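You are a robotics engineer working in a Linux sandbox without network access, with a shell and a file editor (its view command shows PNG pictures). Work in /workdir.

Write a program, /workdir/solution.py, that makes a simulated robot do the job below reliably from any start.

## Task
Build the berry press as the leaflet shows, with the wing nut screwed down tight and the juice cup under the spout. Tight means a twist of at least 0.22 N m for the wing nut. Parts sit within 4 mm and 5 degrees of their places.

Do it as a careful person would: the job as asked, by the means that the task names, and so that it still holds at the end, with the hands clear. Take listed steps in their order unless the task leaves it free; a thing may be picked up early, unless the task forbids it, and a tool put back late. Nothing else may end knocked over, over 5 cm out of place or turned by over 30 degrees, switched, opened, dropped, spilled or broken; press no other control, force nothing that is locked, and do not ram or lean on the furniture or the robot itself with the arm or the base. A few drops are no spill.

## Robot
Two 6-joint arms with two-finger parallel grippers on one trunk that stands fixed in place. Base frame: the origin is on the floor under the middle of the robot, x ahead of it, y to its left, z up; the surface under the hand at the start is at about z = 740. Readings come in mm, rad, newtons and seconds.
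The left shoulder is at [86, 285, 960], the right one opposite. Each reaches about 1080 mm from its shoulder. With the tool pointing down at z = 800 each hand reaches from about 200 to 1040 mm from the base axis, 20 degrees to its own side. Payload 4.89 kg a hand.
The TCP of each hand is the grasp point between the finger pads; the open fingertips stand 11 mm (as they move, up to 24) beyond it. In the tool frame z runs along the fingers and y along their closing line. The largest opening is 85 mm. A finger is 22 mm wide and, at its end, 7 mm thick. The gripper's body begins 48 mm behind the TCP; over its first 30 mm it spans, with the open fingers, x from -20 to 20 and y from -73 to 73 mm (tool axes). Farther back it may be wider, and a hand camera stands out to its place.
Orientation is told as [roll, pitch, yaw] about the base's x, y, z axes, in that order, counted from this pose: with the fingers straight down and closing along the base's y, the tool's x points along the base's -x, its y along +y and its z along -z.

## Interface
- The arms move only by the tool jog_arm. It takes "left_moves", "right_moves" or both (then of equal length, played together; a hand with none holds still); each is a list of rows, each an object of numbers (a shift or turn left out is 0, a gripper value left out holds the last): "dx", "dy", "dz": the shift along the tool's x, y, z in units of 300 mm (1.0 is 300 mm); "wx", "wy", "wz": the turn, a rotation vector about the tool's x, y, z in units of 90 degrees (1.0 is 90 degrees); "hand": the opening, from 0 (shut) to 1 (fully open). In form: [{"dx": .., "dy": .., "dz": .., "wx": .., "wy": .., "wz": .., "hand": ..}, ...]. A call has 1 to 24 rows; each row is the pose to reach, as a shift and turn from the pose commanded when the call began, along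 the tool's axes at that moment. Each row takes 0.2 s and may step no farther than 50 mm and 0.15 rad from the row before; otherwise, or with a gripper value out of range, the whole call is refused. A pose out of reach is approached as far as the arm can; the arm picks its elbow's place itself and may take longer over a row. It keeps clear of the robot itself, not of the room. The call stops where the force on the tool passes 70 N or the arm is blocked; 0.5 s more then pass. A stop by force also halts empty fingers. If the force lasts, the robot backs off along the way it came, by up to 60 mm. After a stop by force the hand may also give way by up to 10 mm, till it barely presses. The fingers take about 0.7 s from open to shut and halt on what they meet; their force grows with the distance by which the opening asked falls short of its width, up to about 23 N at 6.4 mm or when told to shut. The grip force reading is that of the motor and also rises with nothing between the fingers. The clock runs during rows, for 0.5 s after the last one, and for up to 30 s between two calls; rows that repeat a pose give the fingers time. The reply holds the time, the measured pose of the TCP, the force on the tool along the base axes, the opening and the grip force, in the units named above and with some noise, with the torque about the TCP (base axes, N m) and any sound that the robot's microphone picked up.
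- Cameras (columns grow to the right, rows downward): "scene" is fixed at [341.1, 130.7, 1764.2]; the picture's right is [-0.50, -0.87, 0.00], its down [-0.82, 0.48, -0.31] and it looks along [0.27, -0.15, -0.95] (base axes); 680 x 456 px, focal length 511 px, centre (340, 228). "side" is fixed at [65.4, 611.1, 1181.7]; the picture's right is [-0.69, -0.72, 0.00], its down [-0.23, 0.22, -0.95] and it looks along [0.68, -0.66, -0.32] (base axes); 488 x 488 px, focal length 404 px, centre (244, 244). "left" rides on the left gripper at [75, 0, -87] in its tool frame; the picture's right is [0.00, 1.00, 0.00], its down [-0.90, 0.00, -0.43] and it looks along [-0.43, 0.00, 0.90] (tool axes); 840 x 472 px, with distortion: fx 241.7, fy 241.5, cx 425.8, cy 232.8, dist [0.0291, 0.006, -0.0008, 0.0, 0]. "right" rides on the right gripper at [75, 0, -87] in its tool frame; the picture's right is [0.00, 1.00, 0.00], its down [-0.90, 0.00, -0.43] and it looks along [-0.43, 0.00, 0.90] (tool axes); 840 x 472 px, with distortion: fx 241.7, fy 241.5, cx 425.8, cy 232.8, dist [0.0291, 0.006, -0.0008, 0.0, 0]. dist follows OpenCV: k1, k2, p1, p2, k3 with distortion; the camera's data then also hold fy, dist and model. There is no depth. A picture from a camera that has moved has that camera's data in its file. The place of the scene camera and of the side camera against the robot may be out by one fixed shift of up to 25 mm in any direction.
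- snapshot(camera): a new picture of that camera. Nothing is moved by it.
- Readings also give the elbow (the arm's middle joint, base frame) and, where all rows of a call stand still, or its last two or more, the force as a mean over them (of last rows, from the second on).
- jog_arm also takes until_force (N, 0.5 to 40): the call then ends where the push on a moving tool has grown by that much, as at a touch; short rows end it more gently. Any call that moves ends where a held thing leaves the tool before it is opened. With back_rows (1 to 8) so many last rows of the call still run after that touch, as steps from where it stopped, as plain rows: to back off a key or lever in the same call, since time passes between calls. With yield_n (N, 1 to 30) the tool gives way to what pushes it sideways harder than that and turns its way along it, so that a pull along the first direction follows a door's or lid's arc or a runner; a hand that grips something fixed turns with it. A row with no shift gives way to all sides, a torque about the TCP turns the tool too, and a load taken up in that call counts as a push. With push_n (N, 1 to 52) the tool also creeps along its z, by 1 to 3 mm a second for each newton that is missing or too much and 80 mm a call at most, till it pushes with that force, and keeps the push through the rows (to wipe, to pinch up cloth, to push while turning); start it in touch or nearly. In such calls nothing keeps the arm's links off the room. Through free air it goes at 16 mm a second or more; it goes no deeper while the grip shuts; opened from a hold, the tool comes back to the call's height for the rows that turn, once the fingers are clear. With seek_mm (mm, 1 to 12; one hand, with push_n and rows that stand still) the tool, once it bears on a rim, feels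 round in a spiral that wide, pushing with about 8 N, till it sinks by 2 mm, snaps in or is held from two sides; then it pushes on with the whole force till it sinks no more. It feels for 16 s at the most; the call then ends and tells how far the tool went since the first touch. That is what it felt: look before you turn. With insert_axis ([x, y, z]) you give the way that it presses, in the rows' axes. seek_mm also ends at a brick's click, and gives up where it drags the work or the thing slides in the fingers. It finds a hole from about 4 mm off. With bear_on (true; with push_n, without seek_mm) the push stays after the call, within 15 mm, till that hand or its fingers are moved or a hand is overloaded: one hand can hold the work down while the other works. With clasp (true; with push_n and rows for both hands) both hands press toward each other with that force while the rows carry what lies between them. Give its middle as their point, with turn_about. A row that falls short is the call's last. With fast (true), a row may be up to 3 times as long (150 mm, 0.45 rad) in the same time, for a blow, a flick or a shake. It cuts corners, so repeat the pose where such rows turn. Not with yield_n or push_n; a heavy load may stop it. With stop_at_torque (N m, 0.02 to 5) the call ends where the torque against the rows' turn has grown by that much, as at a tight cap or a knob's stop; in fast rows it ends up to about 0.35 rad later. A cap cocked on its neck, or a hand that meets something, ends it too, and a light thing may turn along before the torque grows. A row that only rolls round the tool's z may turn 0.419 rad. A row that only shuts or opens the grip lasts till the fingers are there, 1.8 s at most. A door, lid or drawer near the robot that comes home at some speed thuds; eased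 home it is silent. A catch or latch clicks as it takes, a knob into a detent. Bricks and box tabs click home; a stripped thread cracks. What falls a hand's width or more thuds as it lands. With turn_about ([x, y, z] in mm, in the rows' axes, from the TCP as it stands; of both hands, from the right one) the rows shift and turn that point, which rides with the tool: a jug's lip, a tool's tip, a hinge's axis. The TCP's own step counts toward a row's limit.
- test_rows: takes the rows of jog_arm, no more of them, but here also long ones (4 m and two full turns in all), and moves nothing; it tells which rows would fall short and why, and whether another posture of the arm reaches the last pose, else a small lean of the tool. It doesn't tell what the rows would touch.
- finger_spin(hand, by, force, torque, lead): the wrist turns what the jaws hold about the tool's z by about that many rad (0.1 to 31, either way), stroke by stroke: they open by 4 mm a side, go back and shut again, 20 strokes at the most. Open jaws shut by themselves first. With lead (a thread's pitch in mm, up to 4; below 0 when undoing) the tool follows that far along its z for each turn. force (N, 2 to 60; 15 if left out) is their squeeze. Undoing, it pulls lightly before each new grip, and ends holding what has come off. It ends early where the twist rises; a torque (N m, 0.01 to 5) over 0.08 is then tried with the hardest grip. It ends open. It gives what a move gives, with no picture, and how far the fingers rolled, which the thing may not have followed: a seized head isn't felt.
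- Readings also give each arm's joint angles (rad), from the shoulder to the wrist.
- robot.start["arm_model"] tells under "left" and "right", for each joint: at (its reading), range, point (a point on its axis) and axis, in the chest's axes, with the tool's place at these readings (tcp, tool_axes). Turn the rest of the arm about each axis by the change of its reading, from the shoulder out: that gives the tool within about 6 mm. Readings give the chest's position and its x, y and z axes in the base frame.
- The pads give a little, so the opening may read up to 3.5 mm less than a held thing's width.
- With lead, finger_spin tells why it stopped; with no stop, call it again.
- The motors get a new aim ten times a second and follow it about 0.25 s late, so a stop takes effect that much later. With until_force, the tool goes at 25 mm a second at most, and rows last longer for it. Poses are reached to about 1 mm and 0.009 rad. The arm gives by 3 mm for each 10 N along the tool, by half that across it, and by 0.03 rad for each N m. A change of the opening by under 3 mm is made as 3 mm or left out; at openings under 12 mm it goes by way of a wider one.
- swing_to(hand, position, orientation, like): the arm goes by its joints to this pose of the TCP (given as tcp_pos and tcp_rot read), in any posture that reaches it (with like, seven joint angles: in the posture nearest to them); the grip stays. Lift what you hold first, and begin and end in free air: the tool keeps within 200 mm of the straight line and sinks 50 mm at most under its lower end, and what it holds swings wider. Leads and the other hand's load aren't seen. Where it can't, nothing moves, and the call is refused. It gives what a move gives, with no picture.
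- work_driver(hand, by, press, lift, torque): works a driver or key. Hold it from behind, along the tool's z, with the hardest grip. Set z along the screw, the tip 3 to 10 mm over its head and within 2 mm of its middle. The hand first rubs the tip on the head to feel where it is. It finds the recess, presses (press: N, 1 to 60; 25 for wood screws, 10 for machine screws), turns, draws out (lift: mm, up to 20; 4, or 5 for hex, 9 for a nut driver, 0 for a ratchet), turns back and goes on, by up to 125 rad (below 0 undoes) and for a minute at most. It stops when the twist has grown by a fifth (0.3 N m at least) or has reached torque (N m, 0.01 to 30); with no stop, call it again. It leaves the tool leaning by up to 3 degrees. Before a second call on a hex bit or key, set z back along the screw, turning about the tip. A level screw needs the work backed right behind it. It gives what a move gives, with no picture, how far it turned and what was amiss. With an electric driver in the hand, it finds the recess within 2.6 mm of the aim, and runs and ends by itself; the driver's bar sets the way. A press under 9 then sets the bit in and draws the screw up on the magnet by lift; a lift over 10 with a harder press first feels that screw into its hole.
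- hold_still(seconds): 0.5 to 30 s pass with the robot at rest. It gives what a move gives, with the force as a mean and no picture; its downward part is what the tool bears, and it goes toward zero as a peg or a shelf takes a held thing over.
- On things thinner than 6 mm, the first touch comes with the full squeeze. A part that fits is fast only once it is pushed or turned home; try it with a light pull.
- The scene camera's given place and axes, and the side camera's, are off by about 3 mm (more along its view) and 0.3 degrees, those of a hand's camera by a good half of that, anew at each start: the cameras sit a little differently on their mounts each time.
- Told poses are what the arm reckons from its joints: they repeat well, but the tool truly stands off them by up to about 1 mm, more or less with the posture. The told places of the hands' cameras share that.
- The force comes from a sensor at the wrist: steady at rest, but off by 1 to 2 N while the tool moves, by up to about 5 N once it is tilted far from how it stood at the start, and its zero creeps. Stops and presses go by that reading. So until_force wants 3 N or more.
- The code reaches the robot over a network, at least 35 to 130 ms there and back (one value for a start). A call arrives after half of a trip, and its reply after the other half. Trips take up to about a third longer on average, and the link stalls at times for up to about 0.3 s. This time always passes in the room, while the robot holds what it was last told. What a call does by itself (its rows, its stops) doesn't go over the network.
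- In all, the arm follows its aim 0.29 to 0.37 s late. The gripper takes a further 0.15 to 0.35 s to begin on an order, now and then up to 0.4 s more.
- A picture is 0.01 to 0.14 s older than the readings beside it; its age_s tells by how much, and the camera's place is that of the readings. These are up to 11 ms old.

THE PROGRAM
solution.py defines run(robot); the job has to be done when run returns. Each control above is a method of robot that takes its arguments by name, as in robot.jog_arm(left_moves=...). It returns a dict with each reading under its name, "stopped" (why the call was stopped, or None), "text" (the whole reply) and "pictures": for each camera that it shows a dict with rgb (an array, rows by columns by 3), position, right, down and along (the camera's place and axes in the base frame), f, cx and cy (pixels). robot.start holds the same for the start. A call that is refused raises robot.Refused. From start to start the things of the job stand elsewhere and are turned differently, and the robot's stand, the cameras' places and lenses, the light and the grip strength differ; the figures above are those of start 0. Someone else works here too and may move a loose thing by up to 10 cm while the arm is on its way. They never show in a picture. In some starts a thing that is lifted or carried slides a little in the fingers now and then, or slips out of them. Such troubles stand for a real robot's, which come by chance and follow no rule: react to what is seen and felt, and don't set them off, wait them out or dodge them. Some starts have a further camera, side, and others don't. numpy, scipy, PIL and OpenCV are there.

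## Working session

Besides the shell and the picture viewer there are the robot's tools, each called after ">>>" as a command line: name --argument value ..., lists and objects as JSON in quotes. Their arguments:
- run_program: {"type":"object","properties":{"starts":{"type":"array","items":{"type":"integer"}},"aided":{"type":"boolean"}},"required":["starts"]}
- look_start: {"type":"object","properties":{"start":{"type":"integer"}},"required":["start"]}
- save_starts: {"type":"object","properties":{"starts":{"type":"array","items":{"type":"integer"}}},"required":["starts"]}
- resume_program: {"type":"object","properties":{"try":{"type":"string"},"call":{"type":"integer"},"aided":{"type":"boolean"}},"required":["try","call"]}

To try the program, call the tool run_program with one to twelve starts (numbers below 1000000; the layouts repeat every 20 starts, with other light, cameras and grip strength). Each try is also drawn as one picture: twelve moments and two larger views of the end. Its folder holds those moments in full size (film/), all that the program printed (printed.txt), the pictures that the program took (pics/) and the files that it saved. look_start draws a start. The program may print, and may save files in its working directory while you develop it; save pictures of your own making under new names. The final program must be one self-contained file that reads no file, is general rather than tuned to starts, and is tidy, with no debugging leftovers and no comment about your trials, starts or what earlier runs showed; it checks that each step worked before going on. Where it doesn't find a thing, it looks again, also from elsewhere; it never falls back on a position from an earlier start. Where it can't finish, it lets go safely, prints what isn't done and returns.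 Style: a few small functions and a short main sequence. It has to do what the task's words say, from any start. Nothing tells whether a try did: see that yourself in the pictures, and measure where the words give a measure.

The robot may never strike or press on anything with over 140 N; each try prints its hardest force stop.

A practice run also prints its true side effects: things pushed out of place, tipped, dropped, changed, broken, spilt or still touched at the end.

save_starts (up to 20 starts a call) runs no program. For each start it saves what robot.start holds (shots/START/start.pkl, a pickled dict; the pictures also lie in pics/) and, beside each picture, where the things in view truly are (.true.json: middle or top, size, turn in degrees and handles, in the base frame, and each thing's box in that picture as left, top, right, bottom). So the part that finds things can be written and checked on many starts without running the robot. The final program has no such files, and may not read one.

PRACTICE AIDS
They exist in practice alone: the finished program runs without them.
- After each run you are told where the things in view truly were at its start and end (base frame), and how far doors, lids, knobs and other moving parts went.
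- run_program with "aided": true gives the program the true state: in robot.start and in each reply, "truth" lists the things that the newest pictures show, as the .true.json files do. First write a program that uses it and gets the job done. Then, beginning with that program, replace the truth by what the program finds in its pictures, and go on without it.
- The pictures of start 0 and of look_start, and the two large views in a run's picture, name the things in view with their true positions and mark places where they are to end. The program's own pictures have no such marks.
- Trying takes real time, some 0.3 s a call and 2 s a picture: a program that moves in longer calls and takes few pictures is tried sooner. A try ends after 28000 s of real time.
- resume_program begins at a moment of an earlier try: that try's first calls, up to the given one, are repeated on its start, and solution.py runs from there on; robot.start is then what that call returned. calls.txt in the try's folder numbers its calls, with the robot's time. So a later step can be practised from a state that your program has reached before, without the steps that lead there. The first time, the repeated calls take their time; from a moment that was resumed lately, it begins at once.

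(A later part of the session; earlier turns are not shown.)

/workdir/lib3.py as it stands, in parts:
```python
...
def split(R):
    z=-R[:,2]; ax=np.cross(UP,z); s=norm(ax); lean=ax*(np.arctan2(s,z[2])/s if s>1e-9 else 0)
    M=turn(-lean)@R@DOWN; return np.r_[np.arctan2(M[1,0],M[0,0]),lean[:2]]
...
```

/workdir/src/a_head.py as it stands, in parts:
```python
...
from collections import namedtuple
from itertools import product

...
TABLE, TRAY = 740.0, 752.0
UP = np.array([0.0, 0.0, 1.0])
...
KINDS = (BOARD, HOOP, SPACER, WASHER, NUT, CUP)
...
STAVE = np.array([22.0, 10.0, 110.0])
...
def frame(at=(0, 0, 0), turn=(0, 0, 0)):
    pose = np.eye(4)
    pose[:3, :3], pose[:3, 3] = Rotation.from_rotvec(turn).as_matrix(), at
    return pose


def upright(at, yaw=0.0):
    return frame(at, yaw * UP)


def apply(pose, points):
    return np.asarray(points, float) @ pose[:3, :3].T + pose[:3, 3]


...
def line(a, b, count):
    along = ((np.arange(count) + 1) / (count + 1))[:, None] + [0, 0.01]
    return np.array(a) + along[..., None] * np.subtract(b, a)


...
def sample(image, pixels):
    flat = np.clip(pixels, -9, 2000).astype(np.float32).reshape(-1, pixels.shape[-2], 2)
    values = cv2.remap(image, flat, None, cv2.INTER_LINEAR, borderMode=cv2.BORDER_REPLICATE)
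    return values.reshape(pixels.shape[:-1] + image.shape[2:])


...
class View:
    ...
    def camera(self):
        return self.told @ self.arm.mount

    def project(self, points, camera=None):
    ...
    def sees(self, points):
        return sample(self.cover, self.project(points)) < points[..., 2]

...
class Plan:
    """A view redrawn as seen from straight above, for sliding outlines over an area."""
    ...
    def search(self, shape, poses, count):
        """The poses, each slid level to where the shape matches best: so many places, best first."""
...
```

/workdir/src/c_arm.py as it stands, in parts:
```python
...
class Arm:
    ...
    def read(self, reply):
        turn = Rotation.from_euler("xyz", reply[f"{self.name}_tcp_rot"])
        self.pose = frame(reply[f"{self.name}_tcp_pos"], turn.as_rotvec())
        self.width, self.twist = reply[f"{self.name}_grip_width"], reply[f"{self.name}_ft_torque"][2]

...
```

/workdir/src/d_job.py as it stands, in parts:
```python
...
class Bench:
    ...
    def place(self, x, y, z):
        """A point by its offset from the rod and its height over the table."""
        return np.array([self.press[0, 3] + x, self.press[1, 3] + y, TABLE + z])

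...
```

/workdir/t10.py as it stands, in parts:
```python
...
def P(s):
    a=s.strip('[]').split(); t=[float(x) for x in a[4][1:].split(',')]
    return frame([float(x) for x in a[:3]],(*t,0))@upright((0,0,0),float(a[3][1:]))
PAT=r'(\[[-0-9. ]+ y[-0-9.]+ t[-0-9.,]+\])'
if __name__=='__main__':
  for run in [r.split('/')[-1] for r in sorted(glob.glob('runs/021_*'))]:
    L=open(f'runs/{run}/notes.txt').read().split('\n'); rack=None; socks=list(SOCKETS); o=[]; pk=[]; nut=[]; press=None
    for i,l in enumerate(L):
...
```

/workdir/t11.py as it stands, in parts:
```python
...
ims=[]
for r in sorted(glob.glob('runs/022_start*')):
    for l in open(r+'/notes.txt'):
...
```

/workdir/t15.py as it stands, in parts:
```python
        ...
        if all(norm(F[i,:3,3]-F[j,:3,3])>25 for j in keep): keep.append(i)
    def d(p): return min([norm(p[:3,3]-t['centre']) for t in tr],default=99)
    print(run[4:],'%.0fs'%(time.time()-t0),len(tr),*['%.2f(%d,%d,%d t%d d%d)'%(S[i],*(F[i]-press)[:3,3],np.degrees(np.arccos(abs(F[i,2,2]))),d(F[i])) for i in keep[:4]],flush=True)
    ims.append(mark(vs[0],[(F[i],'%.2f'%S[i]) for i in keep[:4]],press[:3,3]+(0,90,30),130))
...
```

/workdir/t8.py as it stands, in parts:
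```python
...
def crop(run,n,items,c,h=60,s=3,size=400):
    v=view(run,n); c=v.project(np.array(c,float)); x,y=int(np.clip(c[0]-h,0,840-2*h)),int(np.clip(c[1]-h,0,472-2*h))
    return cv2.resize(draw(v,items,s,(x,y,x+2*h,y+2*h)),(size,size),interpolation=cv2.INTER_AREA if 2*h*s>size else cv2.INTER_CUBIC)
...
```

View /workdir/v/a.png

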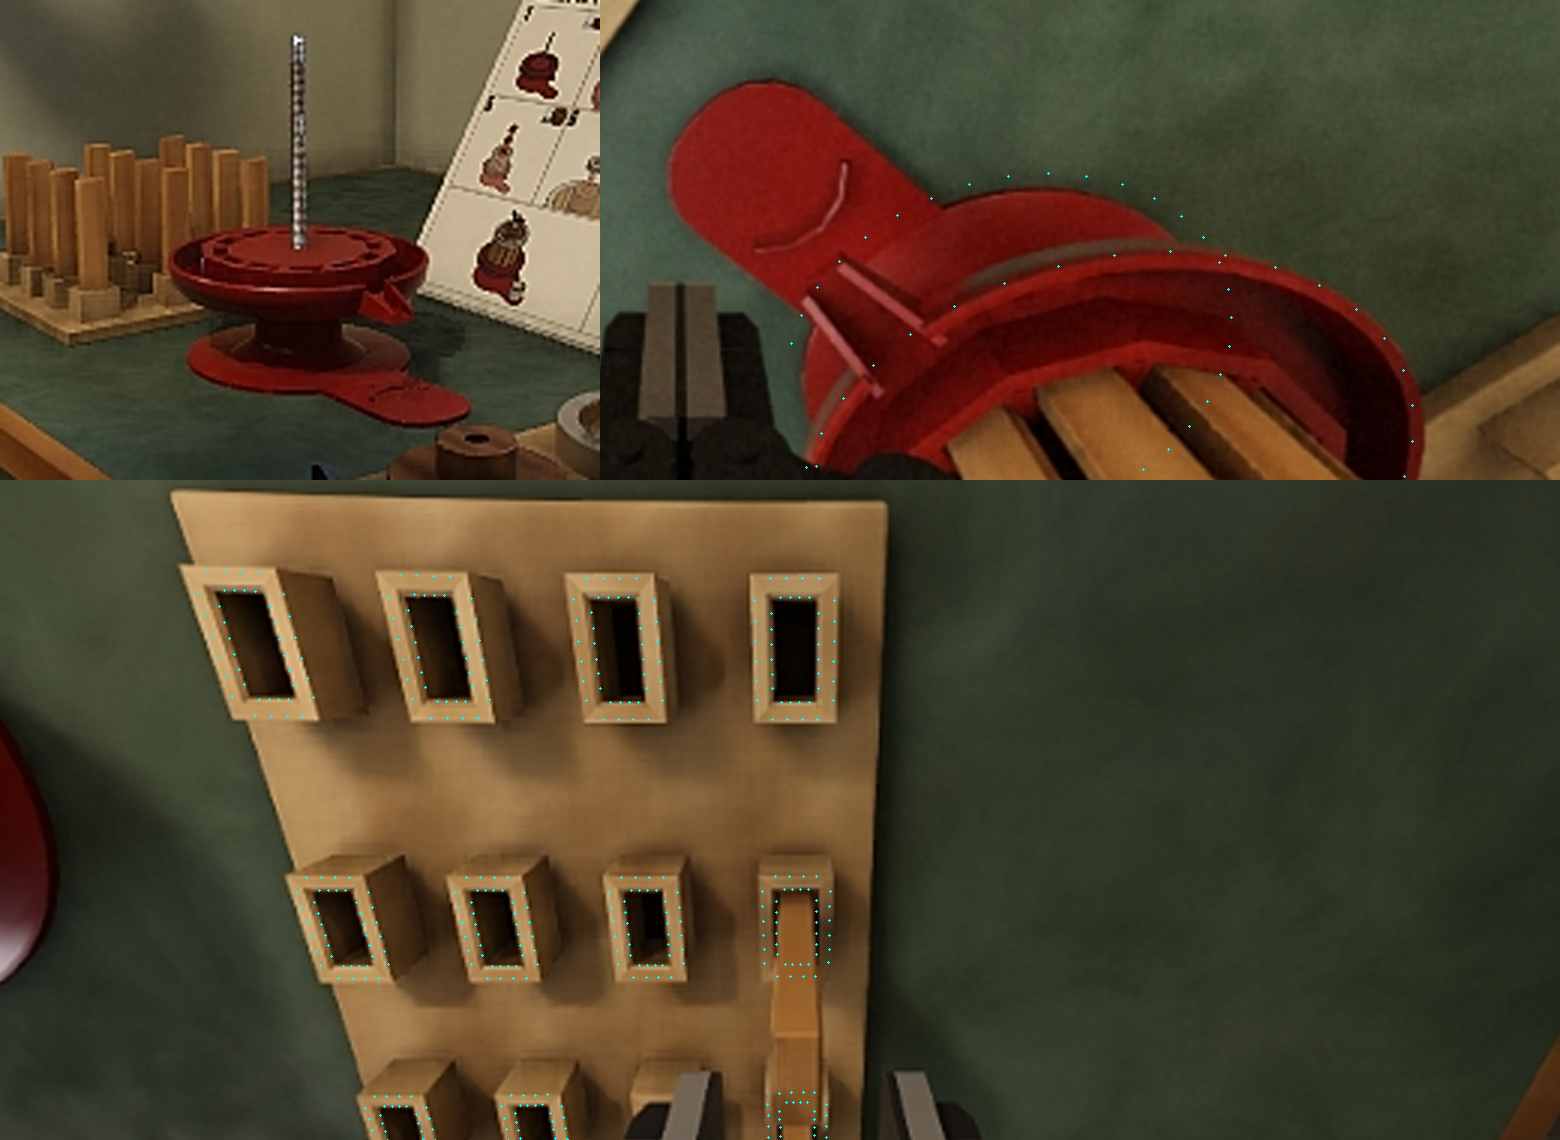

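View /workdir/v/b.png

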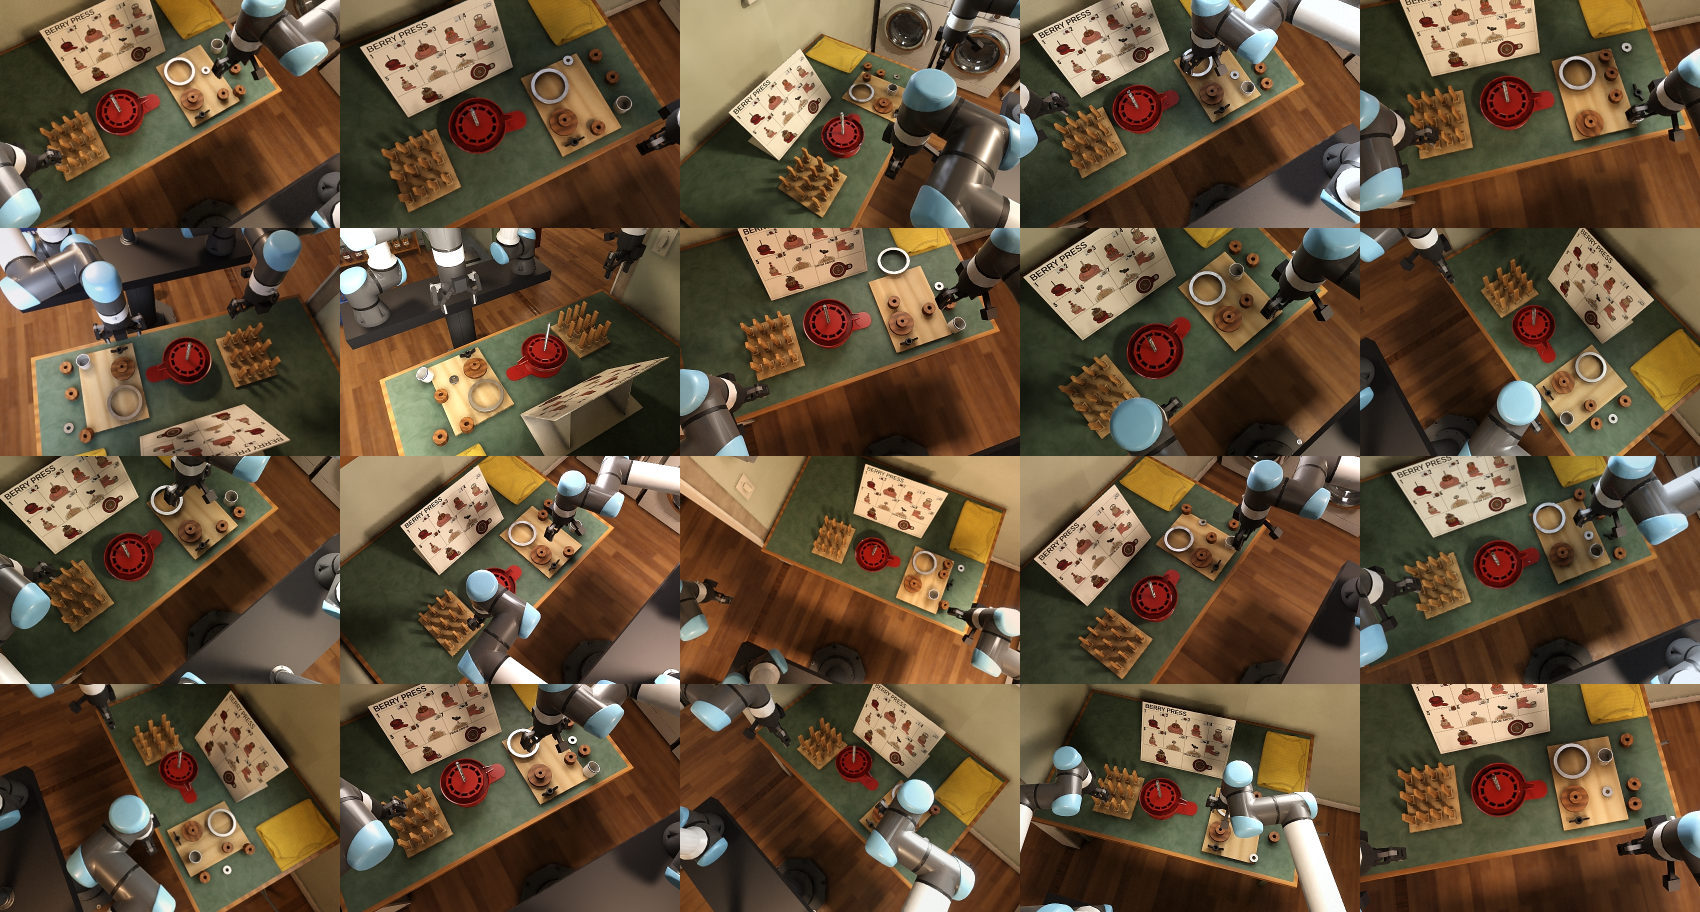

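```bash
cd /workdir; cat > src/b_stray.py <<'E'
# ---------------------------------------------------------------- finding a fallen stave
# Here a stave's origin is its middle.

def stave_edges():
    """Strokes along the twelve edges of a stave, the long ones first, and for each the faces that meet there."""
    strokes, faces = [], []
    for signs in sorted(product((-1, 0, 1), repeat=3), key=lambda signs: abs(signs[2])):
        if signs.count(0) == 1:
            along, count = np.equal(signs, 0), 7 if signs[2] == 0 else 1 + (signs[0] == 0)
            strokes.append(line((signs - 1.1 * along) * STAVE / 2, (signs + 1.1 * along) * STAVE / 2, count))
            faces += [signs] * count
    return np.vstack(strokes), np.array(faces)


EDGES, FACES = stave_edges()


def on_silhouette(eye):
    return (eye[..., None, :] * FACES > STAVE / 2).sum(-1) == 1


def fallen_shape(eye):
    return EDGES[on_silhouette(eye)]


def wooden(view, points):
    red, green, blue = np.moveaxis(sample(view.image, view.project(points)) ** 2, -1, 0)
    return (red > 1.12 * green) & (red < 2.6 * green) & (red > 1.6 * blue)


def fallen_scores(views, poses):
    """How much each pose looks like a stave: edges on both sides and at the ends, and wood within."""
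    turns, middles = poses[:, :3, :3].transpose(0, 2, 1), poses[:, None, :3, 3]
    strokes = (EDGES.reshape(-1, 3) @ turns + middles).reshape(len(poses), -1, 2, 3)
    spine = np.linspace(-46, 46, 7)[:, None] * UP @ turns + middles
    sums = np.zeros((3, len(poses)))
    for view in views:
        rim = on_silhouette((turns @ (view.camera[:3, 3] - middles).transpose(0, 2, 1))[..., 0])
        contrast, seen = view.contrast(strokes), view.sees(strokes[:, :, 0])
        both = np.where(rim, contrast * seen, 1)[:, :28].reshape(-1, 4, 7).min(1)
        sides = (seen | ~rim)[:, :28].reshape(-1, 4, 7).all(1) & rim[:, :28].any(1)[:, None]
        bare = view.sees(spine) & ~wooden(view, spine)
        sums += [(contrast * seen * rim).sum(1) + 2 * (both * sides).sum(1), (seen * rim).sum(1) + 2 * sides.sum(1), bare.sum(1)]
    return (sums[0] - 4 * sums[2]) / (sums[1] + 4 * len(views)) - 0.05 * (TABLE - 2 - strokes[..., 2].min((1, 2))).clip(0)


def bars_in(view, middle):
    """Short wooden bars in a view: for each, the ray to its middle and the normal of its plane of sight."""
    sides = np.vstack([line((-25, y, 0), (25, y, 0), 8) for y in (-0.5, 0.5)])
    poses = [upright((0, 0, TABLE + 90), yaw) @ np.diag([1, width, 1, 1])
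             for yaw in np.arange(0, np.pi, 0.1) for width in (8, 10, 12.5, 15, 17.5, 20, 23, 27)]
    bars = Plan(view, middle, (220, 260)).search(lambda eye: sides, poses, 300)
    bars = [bar for bar in bars if wooden(view, apply(bar, [(x, 0, 0) for x in (-15, 0, 15)])).all()][:40]
    rays = np.array([bar[:3, 3] - view.camera[:3, 3] for bar in bars]).reshape(-1, 3)
    normals = np.cross(rays, np.array([bar[:3, 0] for bar in bars]).reshape(-1, 3))
    return [(ray / norm(ray), normal / norm(normal)) for ray, normal in zip(rays, normals)]


def crossings(a, bars_a, b, bars_b):
    """The poses of staves that would show as a bar in both of two views."""
    base = b.camera[:3, 3] - a.camera[:3, 3]
    for (ray, normal), (other_ray, other_normal) in product(bars_a, bars_b):
        axis = np.cross(normal, other_normal)
        reach = ray * (base @ other_normal) / (ray @ other_normal + 1e-9)
        at = a.camera[:3, 3] + reach
        if norm(axis) > 0.2 and TABLE < at[2] < TABLE + 170 and norm(np.cross(reach - base, other_ray)) < 35:
            axis /= norm(axis)
            pose = frame(at)
            pose[:3, :3] = np.array([normal, np.cross(axis, normal), axis]).T
            yield pose


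def climb(views, pose, random):
    """Improves a stave's pose by ever smaller random steps."""
    for size in np.geomspace(1, 0.15, 10):
        steps = size * random.normal(size=(150, 6)) * (2.5, 2.5, 16, 0.07, 0.07, 0.5) * (random.random((150, 6)) < 0.5)
        moves = np.tile(np.eye(4), (len(steps), 1, 1))
        moves[:, :3, :3], moves[:, :3, 3] = Rotation.from_rotvec(steps[:, 3:]).as_matrix(), steps[:, :3]
        pose = pose @ moves[fallen_scores(views, pose @ moves).argmax()]
    return pose


def find_fallen(views, middle):
    """Likely poses of a stave that lies, leans or stands anywhere near this place."""
    bars = [(view, bars_in(view, middle)) for view in views]
    trials = np.array([upright(along * UP, roll) for along in (-30, 0, 30) for roll in (0, 0.5, 1.05, np.pi / 2, -1.05, -0.5)])
    axes = [pose for a, b in combinations(bars, 2) for pose in crossings(*a, *b)]
    finds = []
    for first in range(0, len(axes), 100):
        poses = (np.array(axes[first:first + 100])[:, None] @ trials).reshape(-1, 4, 4)
        finds += zip(fallen_scores(views, poses), poses)
    starts = []
    for _, pose in sorted(finds, key=lambda find: -find[0])[:2000]:
        if len(starts) < 16 and all(norm((pose - start)[:3, 3]) > 25 or abs(pose[:3, 2] @ start[:3, 2]) < 0.95 for start in starts):
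            starts.append(pose)
    random = np.random.default_rng(0)
    return [climb(views, pose, random) for pose in starts]


E
sed -i 's/^from itertools import product/from itertools import combinations, product/' src/a_head.py
python3 - <<'E'
s=open('/workdir/t15.py').read()
s=s.replace("S[i],*(F[i]-press)[:3,3],np.degrees(np.arccos(abs(F[i,2,2]))),d(F[i])) for i in keep[:4]]","S[i],*(F[i]-press)[:3,3],np.degrees(np.arccos(abs(F[i,2,2]))),d(F[i])) for i in keep[:4]]").replace("def d(p): return min([norm(p[:3,3]-t['centre']) for t in tr],default=99)","def d(p): return min([norm(p[:3,3]-t['centre']) for t in tr]+[99])")
open('/workdir/t15.py','w').write(s)
E
(OMP_NUM_THREADS=1 python3 t15.py 0 15 > o1.txt 2>&1 &  OMP_NUM_THREADS=1 python3 t15.py 15 32 > o2.txt 2>&1; wait); cat o1.txt o2.txt | sed 's/ d99//g'
```

```text
start0 3s 0 0.73(-118,-223,9 t89) 0.72(-49,-223,9 t89) 0.70(68,-223,10 t89) 0.56(-117,185,26 t89)
start0 3s 1 0.72(39,-222,9 t89) 0.71(-16,-222,10 t89) 0.69(82,59,21 t80 d13) 0.67(-81,187,52 t21)
start0 3s 7 0.61(-171,23,17 t81 d1) 0.60(-117,232,24 t89) 0.57(-109,34,15 t88 d11) 0.56(-117,201,23 t87)
start1 3s 1 0.72(-100,-208,12 t86) 0.71(-129,-210,10 t89) 0.51(27,29,69 t39) 0.48(-82,141,10 t88 d94)
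start1 3s 1 0.70(43,-208,11 t88) 0.69(15,-208,11 t87) 0.66(-50,124,210 t15) 0.60(-35,134,104 t8)
start1 3s 1 0.72(-65,-209,11 t87) 0.58(22,-192,53 t48) 0.57(-28,118,88 t2) 0.49(-9,141,26 t89)
start12 2s 0 0.60(92,-191,53 t48) 0.58(105,-207,38 t52) 0.47(50,-123,124 t47) 0.47(62,-138,108 t49)
start12 3s 0 0.68(-23,-204,10 t89) 0.67(-57,-205,9 t89) 0.67(90,-204,9 t89) 0.66(12,-205,9 t89)
start12 3s 0 0.51(34,-28,195 t46) 0.48(84,217,76 t6) 0.48(49,-69,154 t49) 0.42(27,183,129 t10)
start15 3s 0 0.63(-218,18,85 t87) 0.62(-219,293,85 t88) 0.60(-218,151,90 t88) 0.60(-218,120,91 t86)
start15 3s 2 0.66(39,155,44 t88 d4) 0.53(20,-170,81 t76) 0.47(15,-154,109 t49) 0.46(13,125,48 t53 d38)
start15 3s 2 0.78(71,-230,9 t89) 0.76(-45,-230,10 t89) 0.73(-83,-229,10 t88) 0.72(39,155,43 t87 d3)
start2 3s 1 0.82(-7,59,114 t31 d0) 0.69(-87,-211,9 t89) 0.67(27,-210,9 t89) 0.50(55,283,16 t87)
start3 3s 1 0.78(-70,49,85 t89 d1) 0.67(77,-223,9 t89) 0.67(-24,-223,10 t89) 0.66(31,-221,10 t88)
start4 3s 1 0.73(-2,136,63 t59 d2) 0.72(-27,-189,11 t88) 0.69(6,-190,9 t89) 0.68(57,-189,10 t88)
start4 3s 2 0.78(37,139,24 t74 d3) 0.69(-2,136,64 t60 d3) 0.61(-50,126,156 t13) 0.58(-47,118,189 t13)
start4 3s 2 0.73(-2,138,60 t58 d2) 0.72(37,138,28 t86 d7) 0.46(-69,223,107 t31) 0.46(34,223,36 t86 d85)
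start5 3s 0 0.82(104,137,53 t0) 0.70(-28,-188,10 t89) 0.69(6,-188,10 t88) 0.69(101,-188,10 t89)
start5 3s 1 0.82(104,137,59 t0) 0.70(-25,-189,10 t89) 0.68(4,-189,10 t89) 0.66(87,-188,9 t89)
start5 3s 1 0.85(-104,134,11 t87 d0) 0.83(106,138,54 t0) 0.60(-92,-190,9 t89) 0.54(-70,215,10 t89 d87)
start6 3s 1 0.66(-96,-200,16 t81) 0.65(-65,-204,10 t88) 0.62(-11,-204,10 t89) 0.60(22,-197,42 t47)
start6 3s 1 0.73(-17,75,117 t0) 0.67(-59,-204,10 t89) 0.57(-20,-224,37 t52) 0.55(16,-193,53 t42)
start6 3s 2 0.74(-109,146,37 t67 d2) 0.68(-54,-204,10 t89) 0.67(-109,-204,9 t89) 0.62(41,-202,12 t86)
start7 3s 1 0.62(16,118,36 t77 d5) 0.53(-101,244,28 t89) 0.46(124,-294,25 t82) 0.45(-54,143,15 t88 d75)
start7 2s 2 0.82(131,40,8 t89 d3) 0.58(63,156,86 t25 d77) 0.57(66,174,58 t26 d76) 0.45(65,117,123 t31)
start7 3s 3 0.79(131,40,8 t89 d3) 0.72(-53,-208,10 t89) 0.72(59,-207,10 t89) 0.72(-88,-208,9 t89)
start8 3s 1 0.78(-46,110,18 t82 d5) 0.43(49,283,14 t85) 0.43(69,-200,27 t89) 0.42(212,88,13 t88)
start8 3s 2 0.77(-50,109,19 t78 d6) 0.62(-41,-212,10 t89) 0.61(-11,-212,10 t89) 0.50(-56,199,58 t18)
start8 3s 2 0.58(44,-210,16 t88) 0.58(15,111,162 t23) 0.54(56,-192,42 t49) 0.54(91,-212,10 t89)
start9 3s 2 0.74(68,-204,12 t86) 0.63(17,-125,108 t48) 0.63(43,-173,64 t41) 0.62(98,178,90 t22 d8)
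start9 3s 2 0.70(81,-206,10 t89) 0.62(87,-185,61 t44) 0.61(99,177,91 t22 d9) 0.55(118,-209,12 t89)
start9 3s 3 0.71(9,144,53 t64 d1) 0.62(84,-204,38 t53) 0.61(47,-218,35 t55) 0.60(102,184,75 t31 d8)
```

```bash
cd /workdir; cat > t16.py <<'E'
exec(open('t10.py').read().split("if __name__")[0])
def odd(kinds):
    for r in sorted(glob.glob('runs/022_start*')):
        run=r.split('/')[-1]; L=open(r+'/notes.txt').read().split('\n'); press=None
        for i,l in enumerate(L):
            if 'press_' in l and 'OK' in l: press=P(re.search(PAT,l).group(1))
            if 'ODD' in l and any(k in l for k in kinds):
                ns=[int(re.search(r' v(\d+)',m).group(1)) for m in L[i:i+3] if 'ODD' in m or 'more' in m]
                yield run,[k for k in KINDS if k.name in l][0],ns,P(re.search(PAT,l).group(1)),press
if __name__=='__main__':
    ims=[]
    for run,k,ns,d,press in odd(('nut','washer')):
        im=crop(run,ns[0],[],(*d[:2,3],745),75,2,270); cv2.putText(im,run[9:]+k.name[:3],(4,16),0,.55,(255,255,255)); ims.append(im)
    while len(ims)%6: ims.append(ims[0]*0)
    cv2.imwrite('v/a.png',np.vstack([np.hstack(ims[i:i+6]) for i in range(0,len(ims),6)]))
E
python3 t16.py
```

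```text
Traceback (most recent call last):
  File "/workdir/t16.py", line 13, in <module>
    im=crop(run,ns[0],[],(*d[:2,3],745),75,2,270); cv2.putText(im,run[9:]+k.name[:3],(4,16),0,.55,(255,255,255)); ims.append(im)
       ^^^^
NameError: name 'crop' is not defined
```

View /workdir/v/a.png

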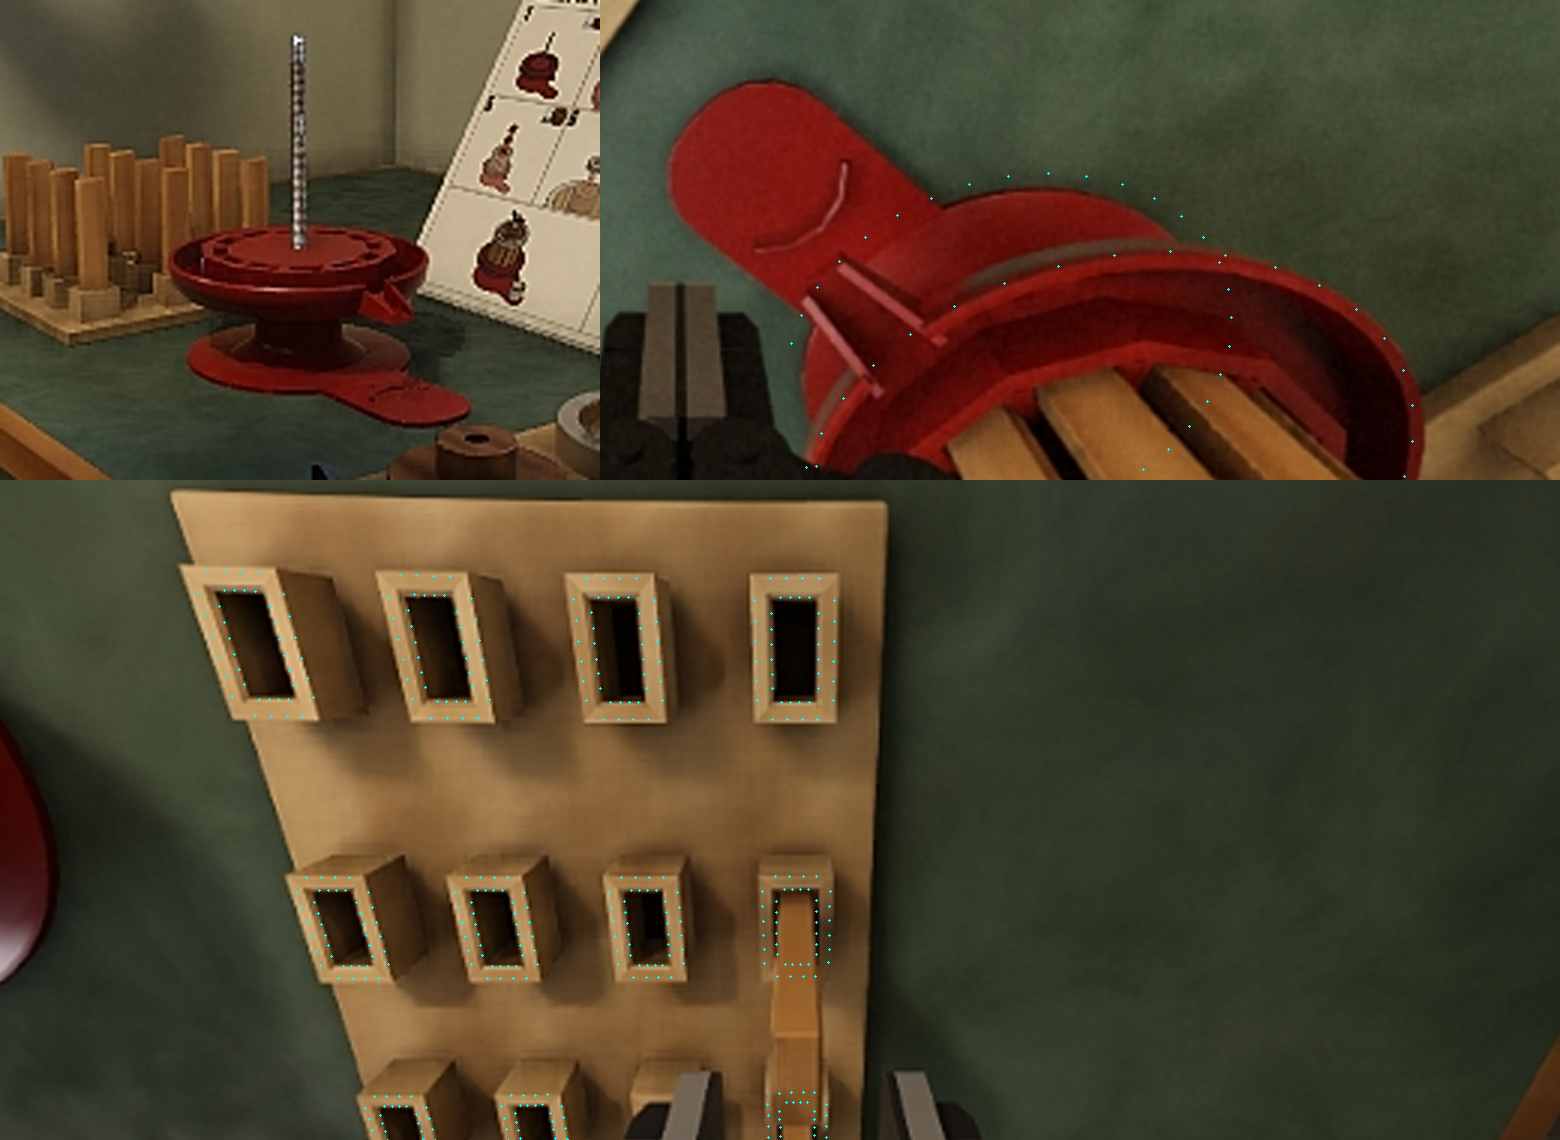

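```bash
cd /workdir && ls -la . src && wc -l src/*.py && cat build.sh
```

```text
.:
total 260
drwxr-xr-x 10 agent agent  4096 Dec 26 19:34 .
drwxr-xr-x 22 root  root   4096 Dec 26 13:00 ..
-rw-r--r--  1 agent agent   870 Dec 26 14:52 body.py
-rwxr-xr-x  1 agent agent   260 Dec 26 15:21 build.sh
-rw-r--r--  1 agent agent   542 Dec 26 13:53 left0.pkl
-rw-r--r--  1 agent agent  1458 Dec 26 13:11 lib0.py
-rw-r--r--  1 agent agent  2147 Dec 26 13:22 lib1.py
-rw-r--r--  1 agent agent  3989 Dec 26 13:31 lib2.py
-rw-r--r--  1 agent agent  4076 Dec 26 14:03 lib3.py
-rw-r--r--  1 agent agent  4225 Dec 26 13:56 meas.py
-rw-r--r--  1 agent agent  1680 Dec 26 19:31 o1.txt
-rw-r--r--  1 agent agent  1886 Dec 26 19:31 o2.txt
drwxr-xr-x  2 agent agent  4096 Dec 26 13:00 pics
-rw-r--r--  1 agent agent  4661 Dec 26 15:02 right0.pkl
drwxr-xr-x 92 agent agent  4096 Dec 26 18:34 runs
drwxr-xr-x 22 agent agent  4096 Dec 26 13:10 shots
-rw-r--r--  1 agent agent 58199 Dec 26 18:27 solution.py
drwxr-xr-x  2 agent agent  4096 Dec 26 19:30 src
drwxr-xr-x  2 agent agent  4096 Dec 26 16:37 src_017
drwxr-xr-x  2 agent agent  4096 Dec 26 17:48 src_021
drwxr-xr-x  3 agent agent  4096 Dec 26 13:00 start0
-rw-r--r--  1 agent agent  2000 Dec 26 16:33 t1.py
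-rw-r--r--  1 agent agent  1685 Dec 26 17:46 t10.py
-rw-r--r--  1 agent agent   588 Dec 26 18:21 t11.py
-rw-r--r--  1 agent agent  1336 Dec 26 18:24 t12.py
-rw-r--r--  1 agent agent  1154 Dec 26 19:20 t13.py
-rw-r--r--  1 agent agent   919 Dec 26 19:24 t14.py
-rw-r--r--  1 agent agent  2106 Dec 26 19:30 t15.py
-rw-r--r--  1 agent agent   934 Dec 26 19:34 t16.py
-rw-r--r--  1 agent agent   616 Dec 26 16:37 t2.py
-rw-r--r--  1 agent agent   738 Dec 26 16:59 t3.py
-rw-r--r--  1 agent agent   933 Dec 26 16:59 t4.py
-rw-r--r--  1 agent agent   800 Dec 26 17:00 t5.py
-rw-r--r--  1 agent agent   997 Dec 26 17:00 t6.py
-rw-r--r--  1 agent agent   677 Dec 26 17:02 t7.py
-rw-r--r--  1 agent agent  1130 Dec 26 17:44 t8.py
-rw-r--r--  1 agent agent   530 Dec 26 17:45 t9.py
-rw-r--r--  1 agent agent  3548 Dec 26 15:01 t_dims.py
-rw-r--r--  1 agent agent  1642 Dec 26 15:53 t_lib.py
-rw-r--r--  1 agent agent  4872 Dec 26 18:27 t_mock.py
-rw-r--r--  1 agent agent  1519 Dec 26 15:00 t_parts.py
-rw-r--r--  1 agent agent   437 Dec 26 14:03 tr.py
-rw-r--r--  1 agent agent  1007 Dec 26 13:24 truth.py
drwxr-xr-x  2 agent agent  4096 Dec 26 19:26 v
-rw-r--r--  1 agent agent  2220 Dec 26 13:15 vt.py
-rw-r--r--  1 agent agent   566 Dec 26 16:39 x_drop.py
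-rw-r--r--  1 agent agent  2604 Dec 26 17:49 x_exp.py
-rw-r--r--  1 agent agent  2177 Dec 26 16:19 x_feed.py

src:
total 84
drwxr-xr-x  2 agent agent  4096 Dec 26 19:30 .
drwxr-xr-x 10 agent agent  4096 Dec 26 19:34 ..
-rw-r--r--  1 agent agent 16521 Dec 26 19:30 a_head.py
-rw-r--r--  1 agent agent  6079 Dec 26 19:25 b_find.py
-rw-r--r--  1 agent agent  5118 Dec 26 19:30 b_stray.py
-rw-r--r--  1 agent agent  6881 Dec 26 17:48 c_arm.py
-rw-r--r--  1 agent agent 25111 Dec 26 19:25 d_job.py
-rw-r--r--  1 agent agent  3922 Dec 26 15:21 z_dev.py
  369 src/a_head.py
  111 src/b_find.py
   99 src/b_stray.py
  137 src/c_arm.py
  543 src/d_job.py
   68 src/z_dev.py
 1327 total
#!/bin/bash
# build.sh [final] : concatenates the sources into solution.py
cd /workdir; cat src/[a-f]_*.py > solution.py
[ "$1" = final ] || cat src/z_dev.py >> solution.py
[ -n "$2" ] && cat $2 >> solution.py
python3 -c "import solution" && wc -l solution.py
```

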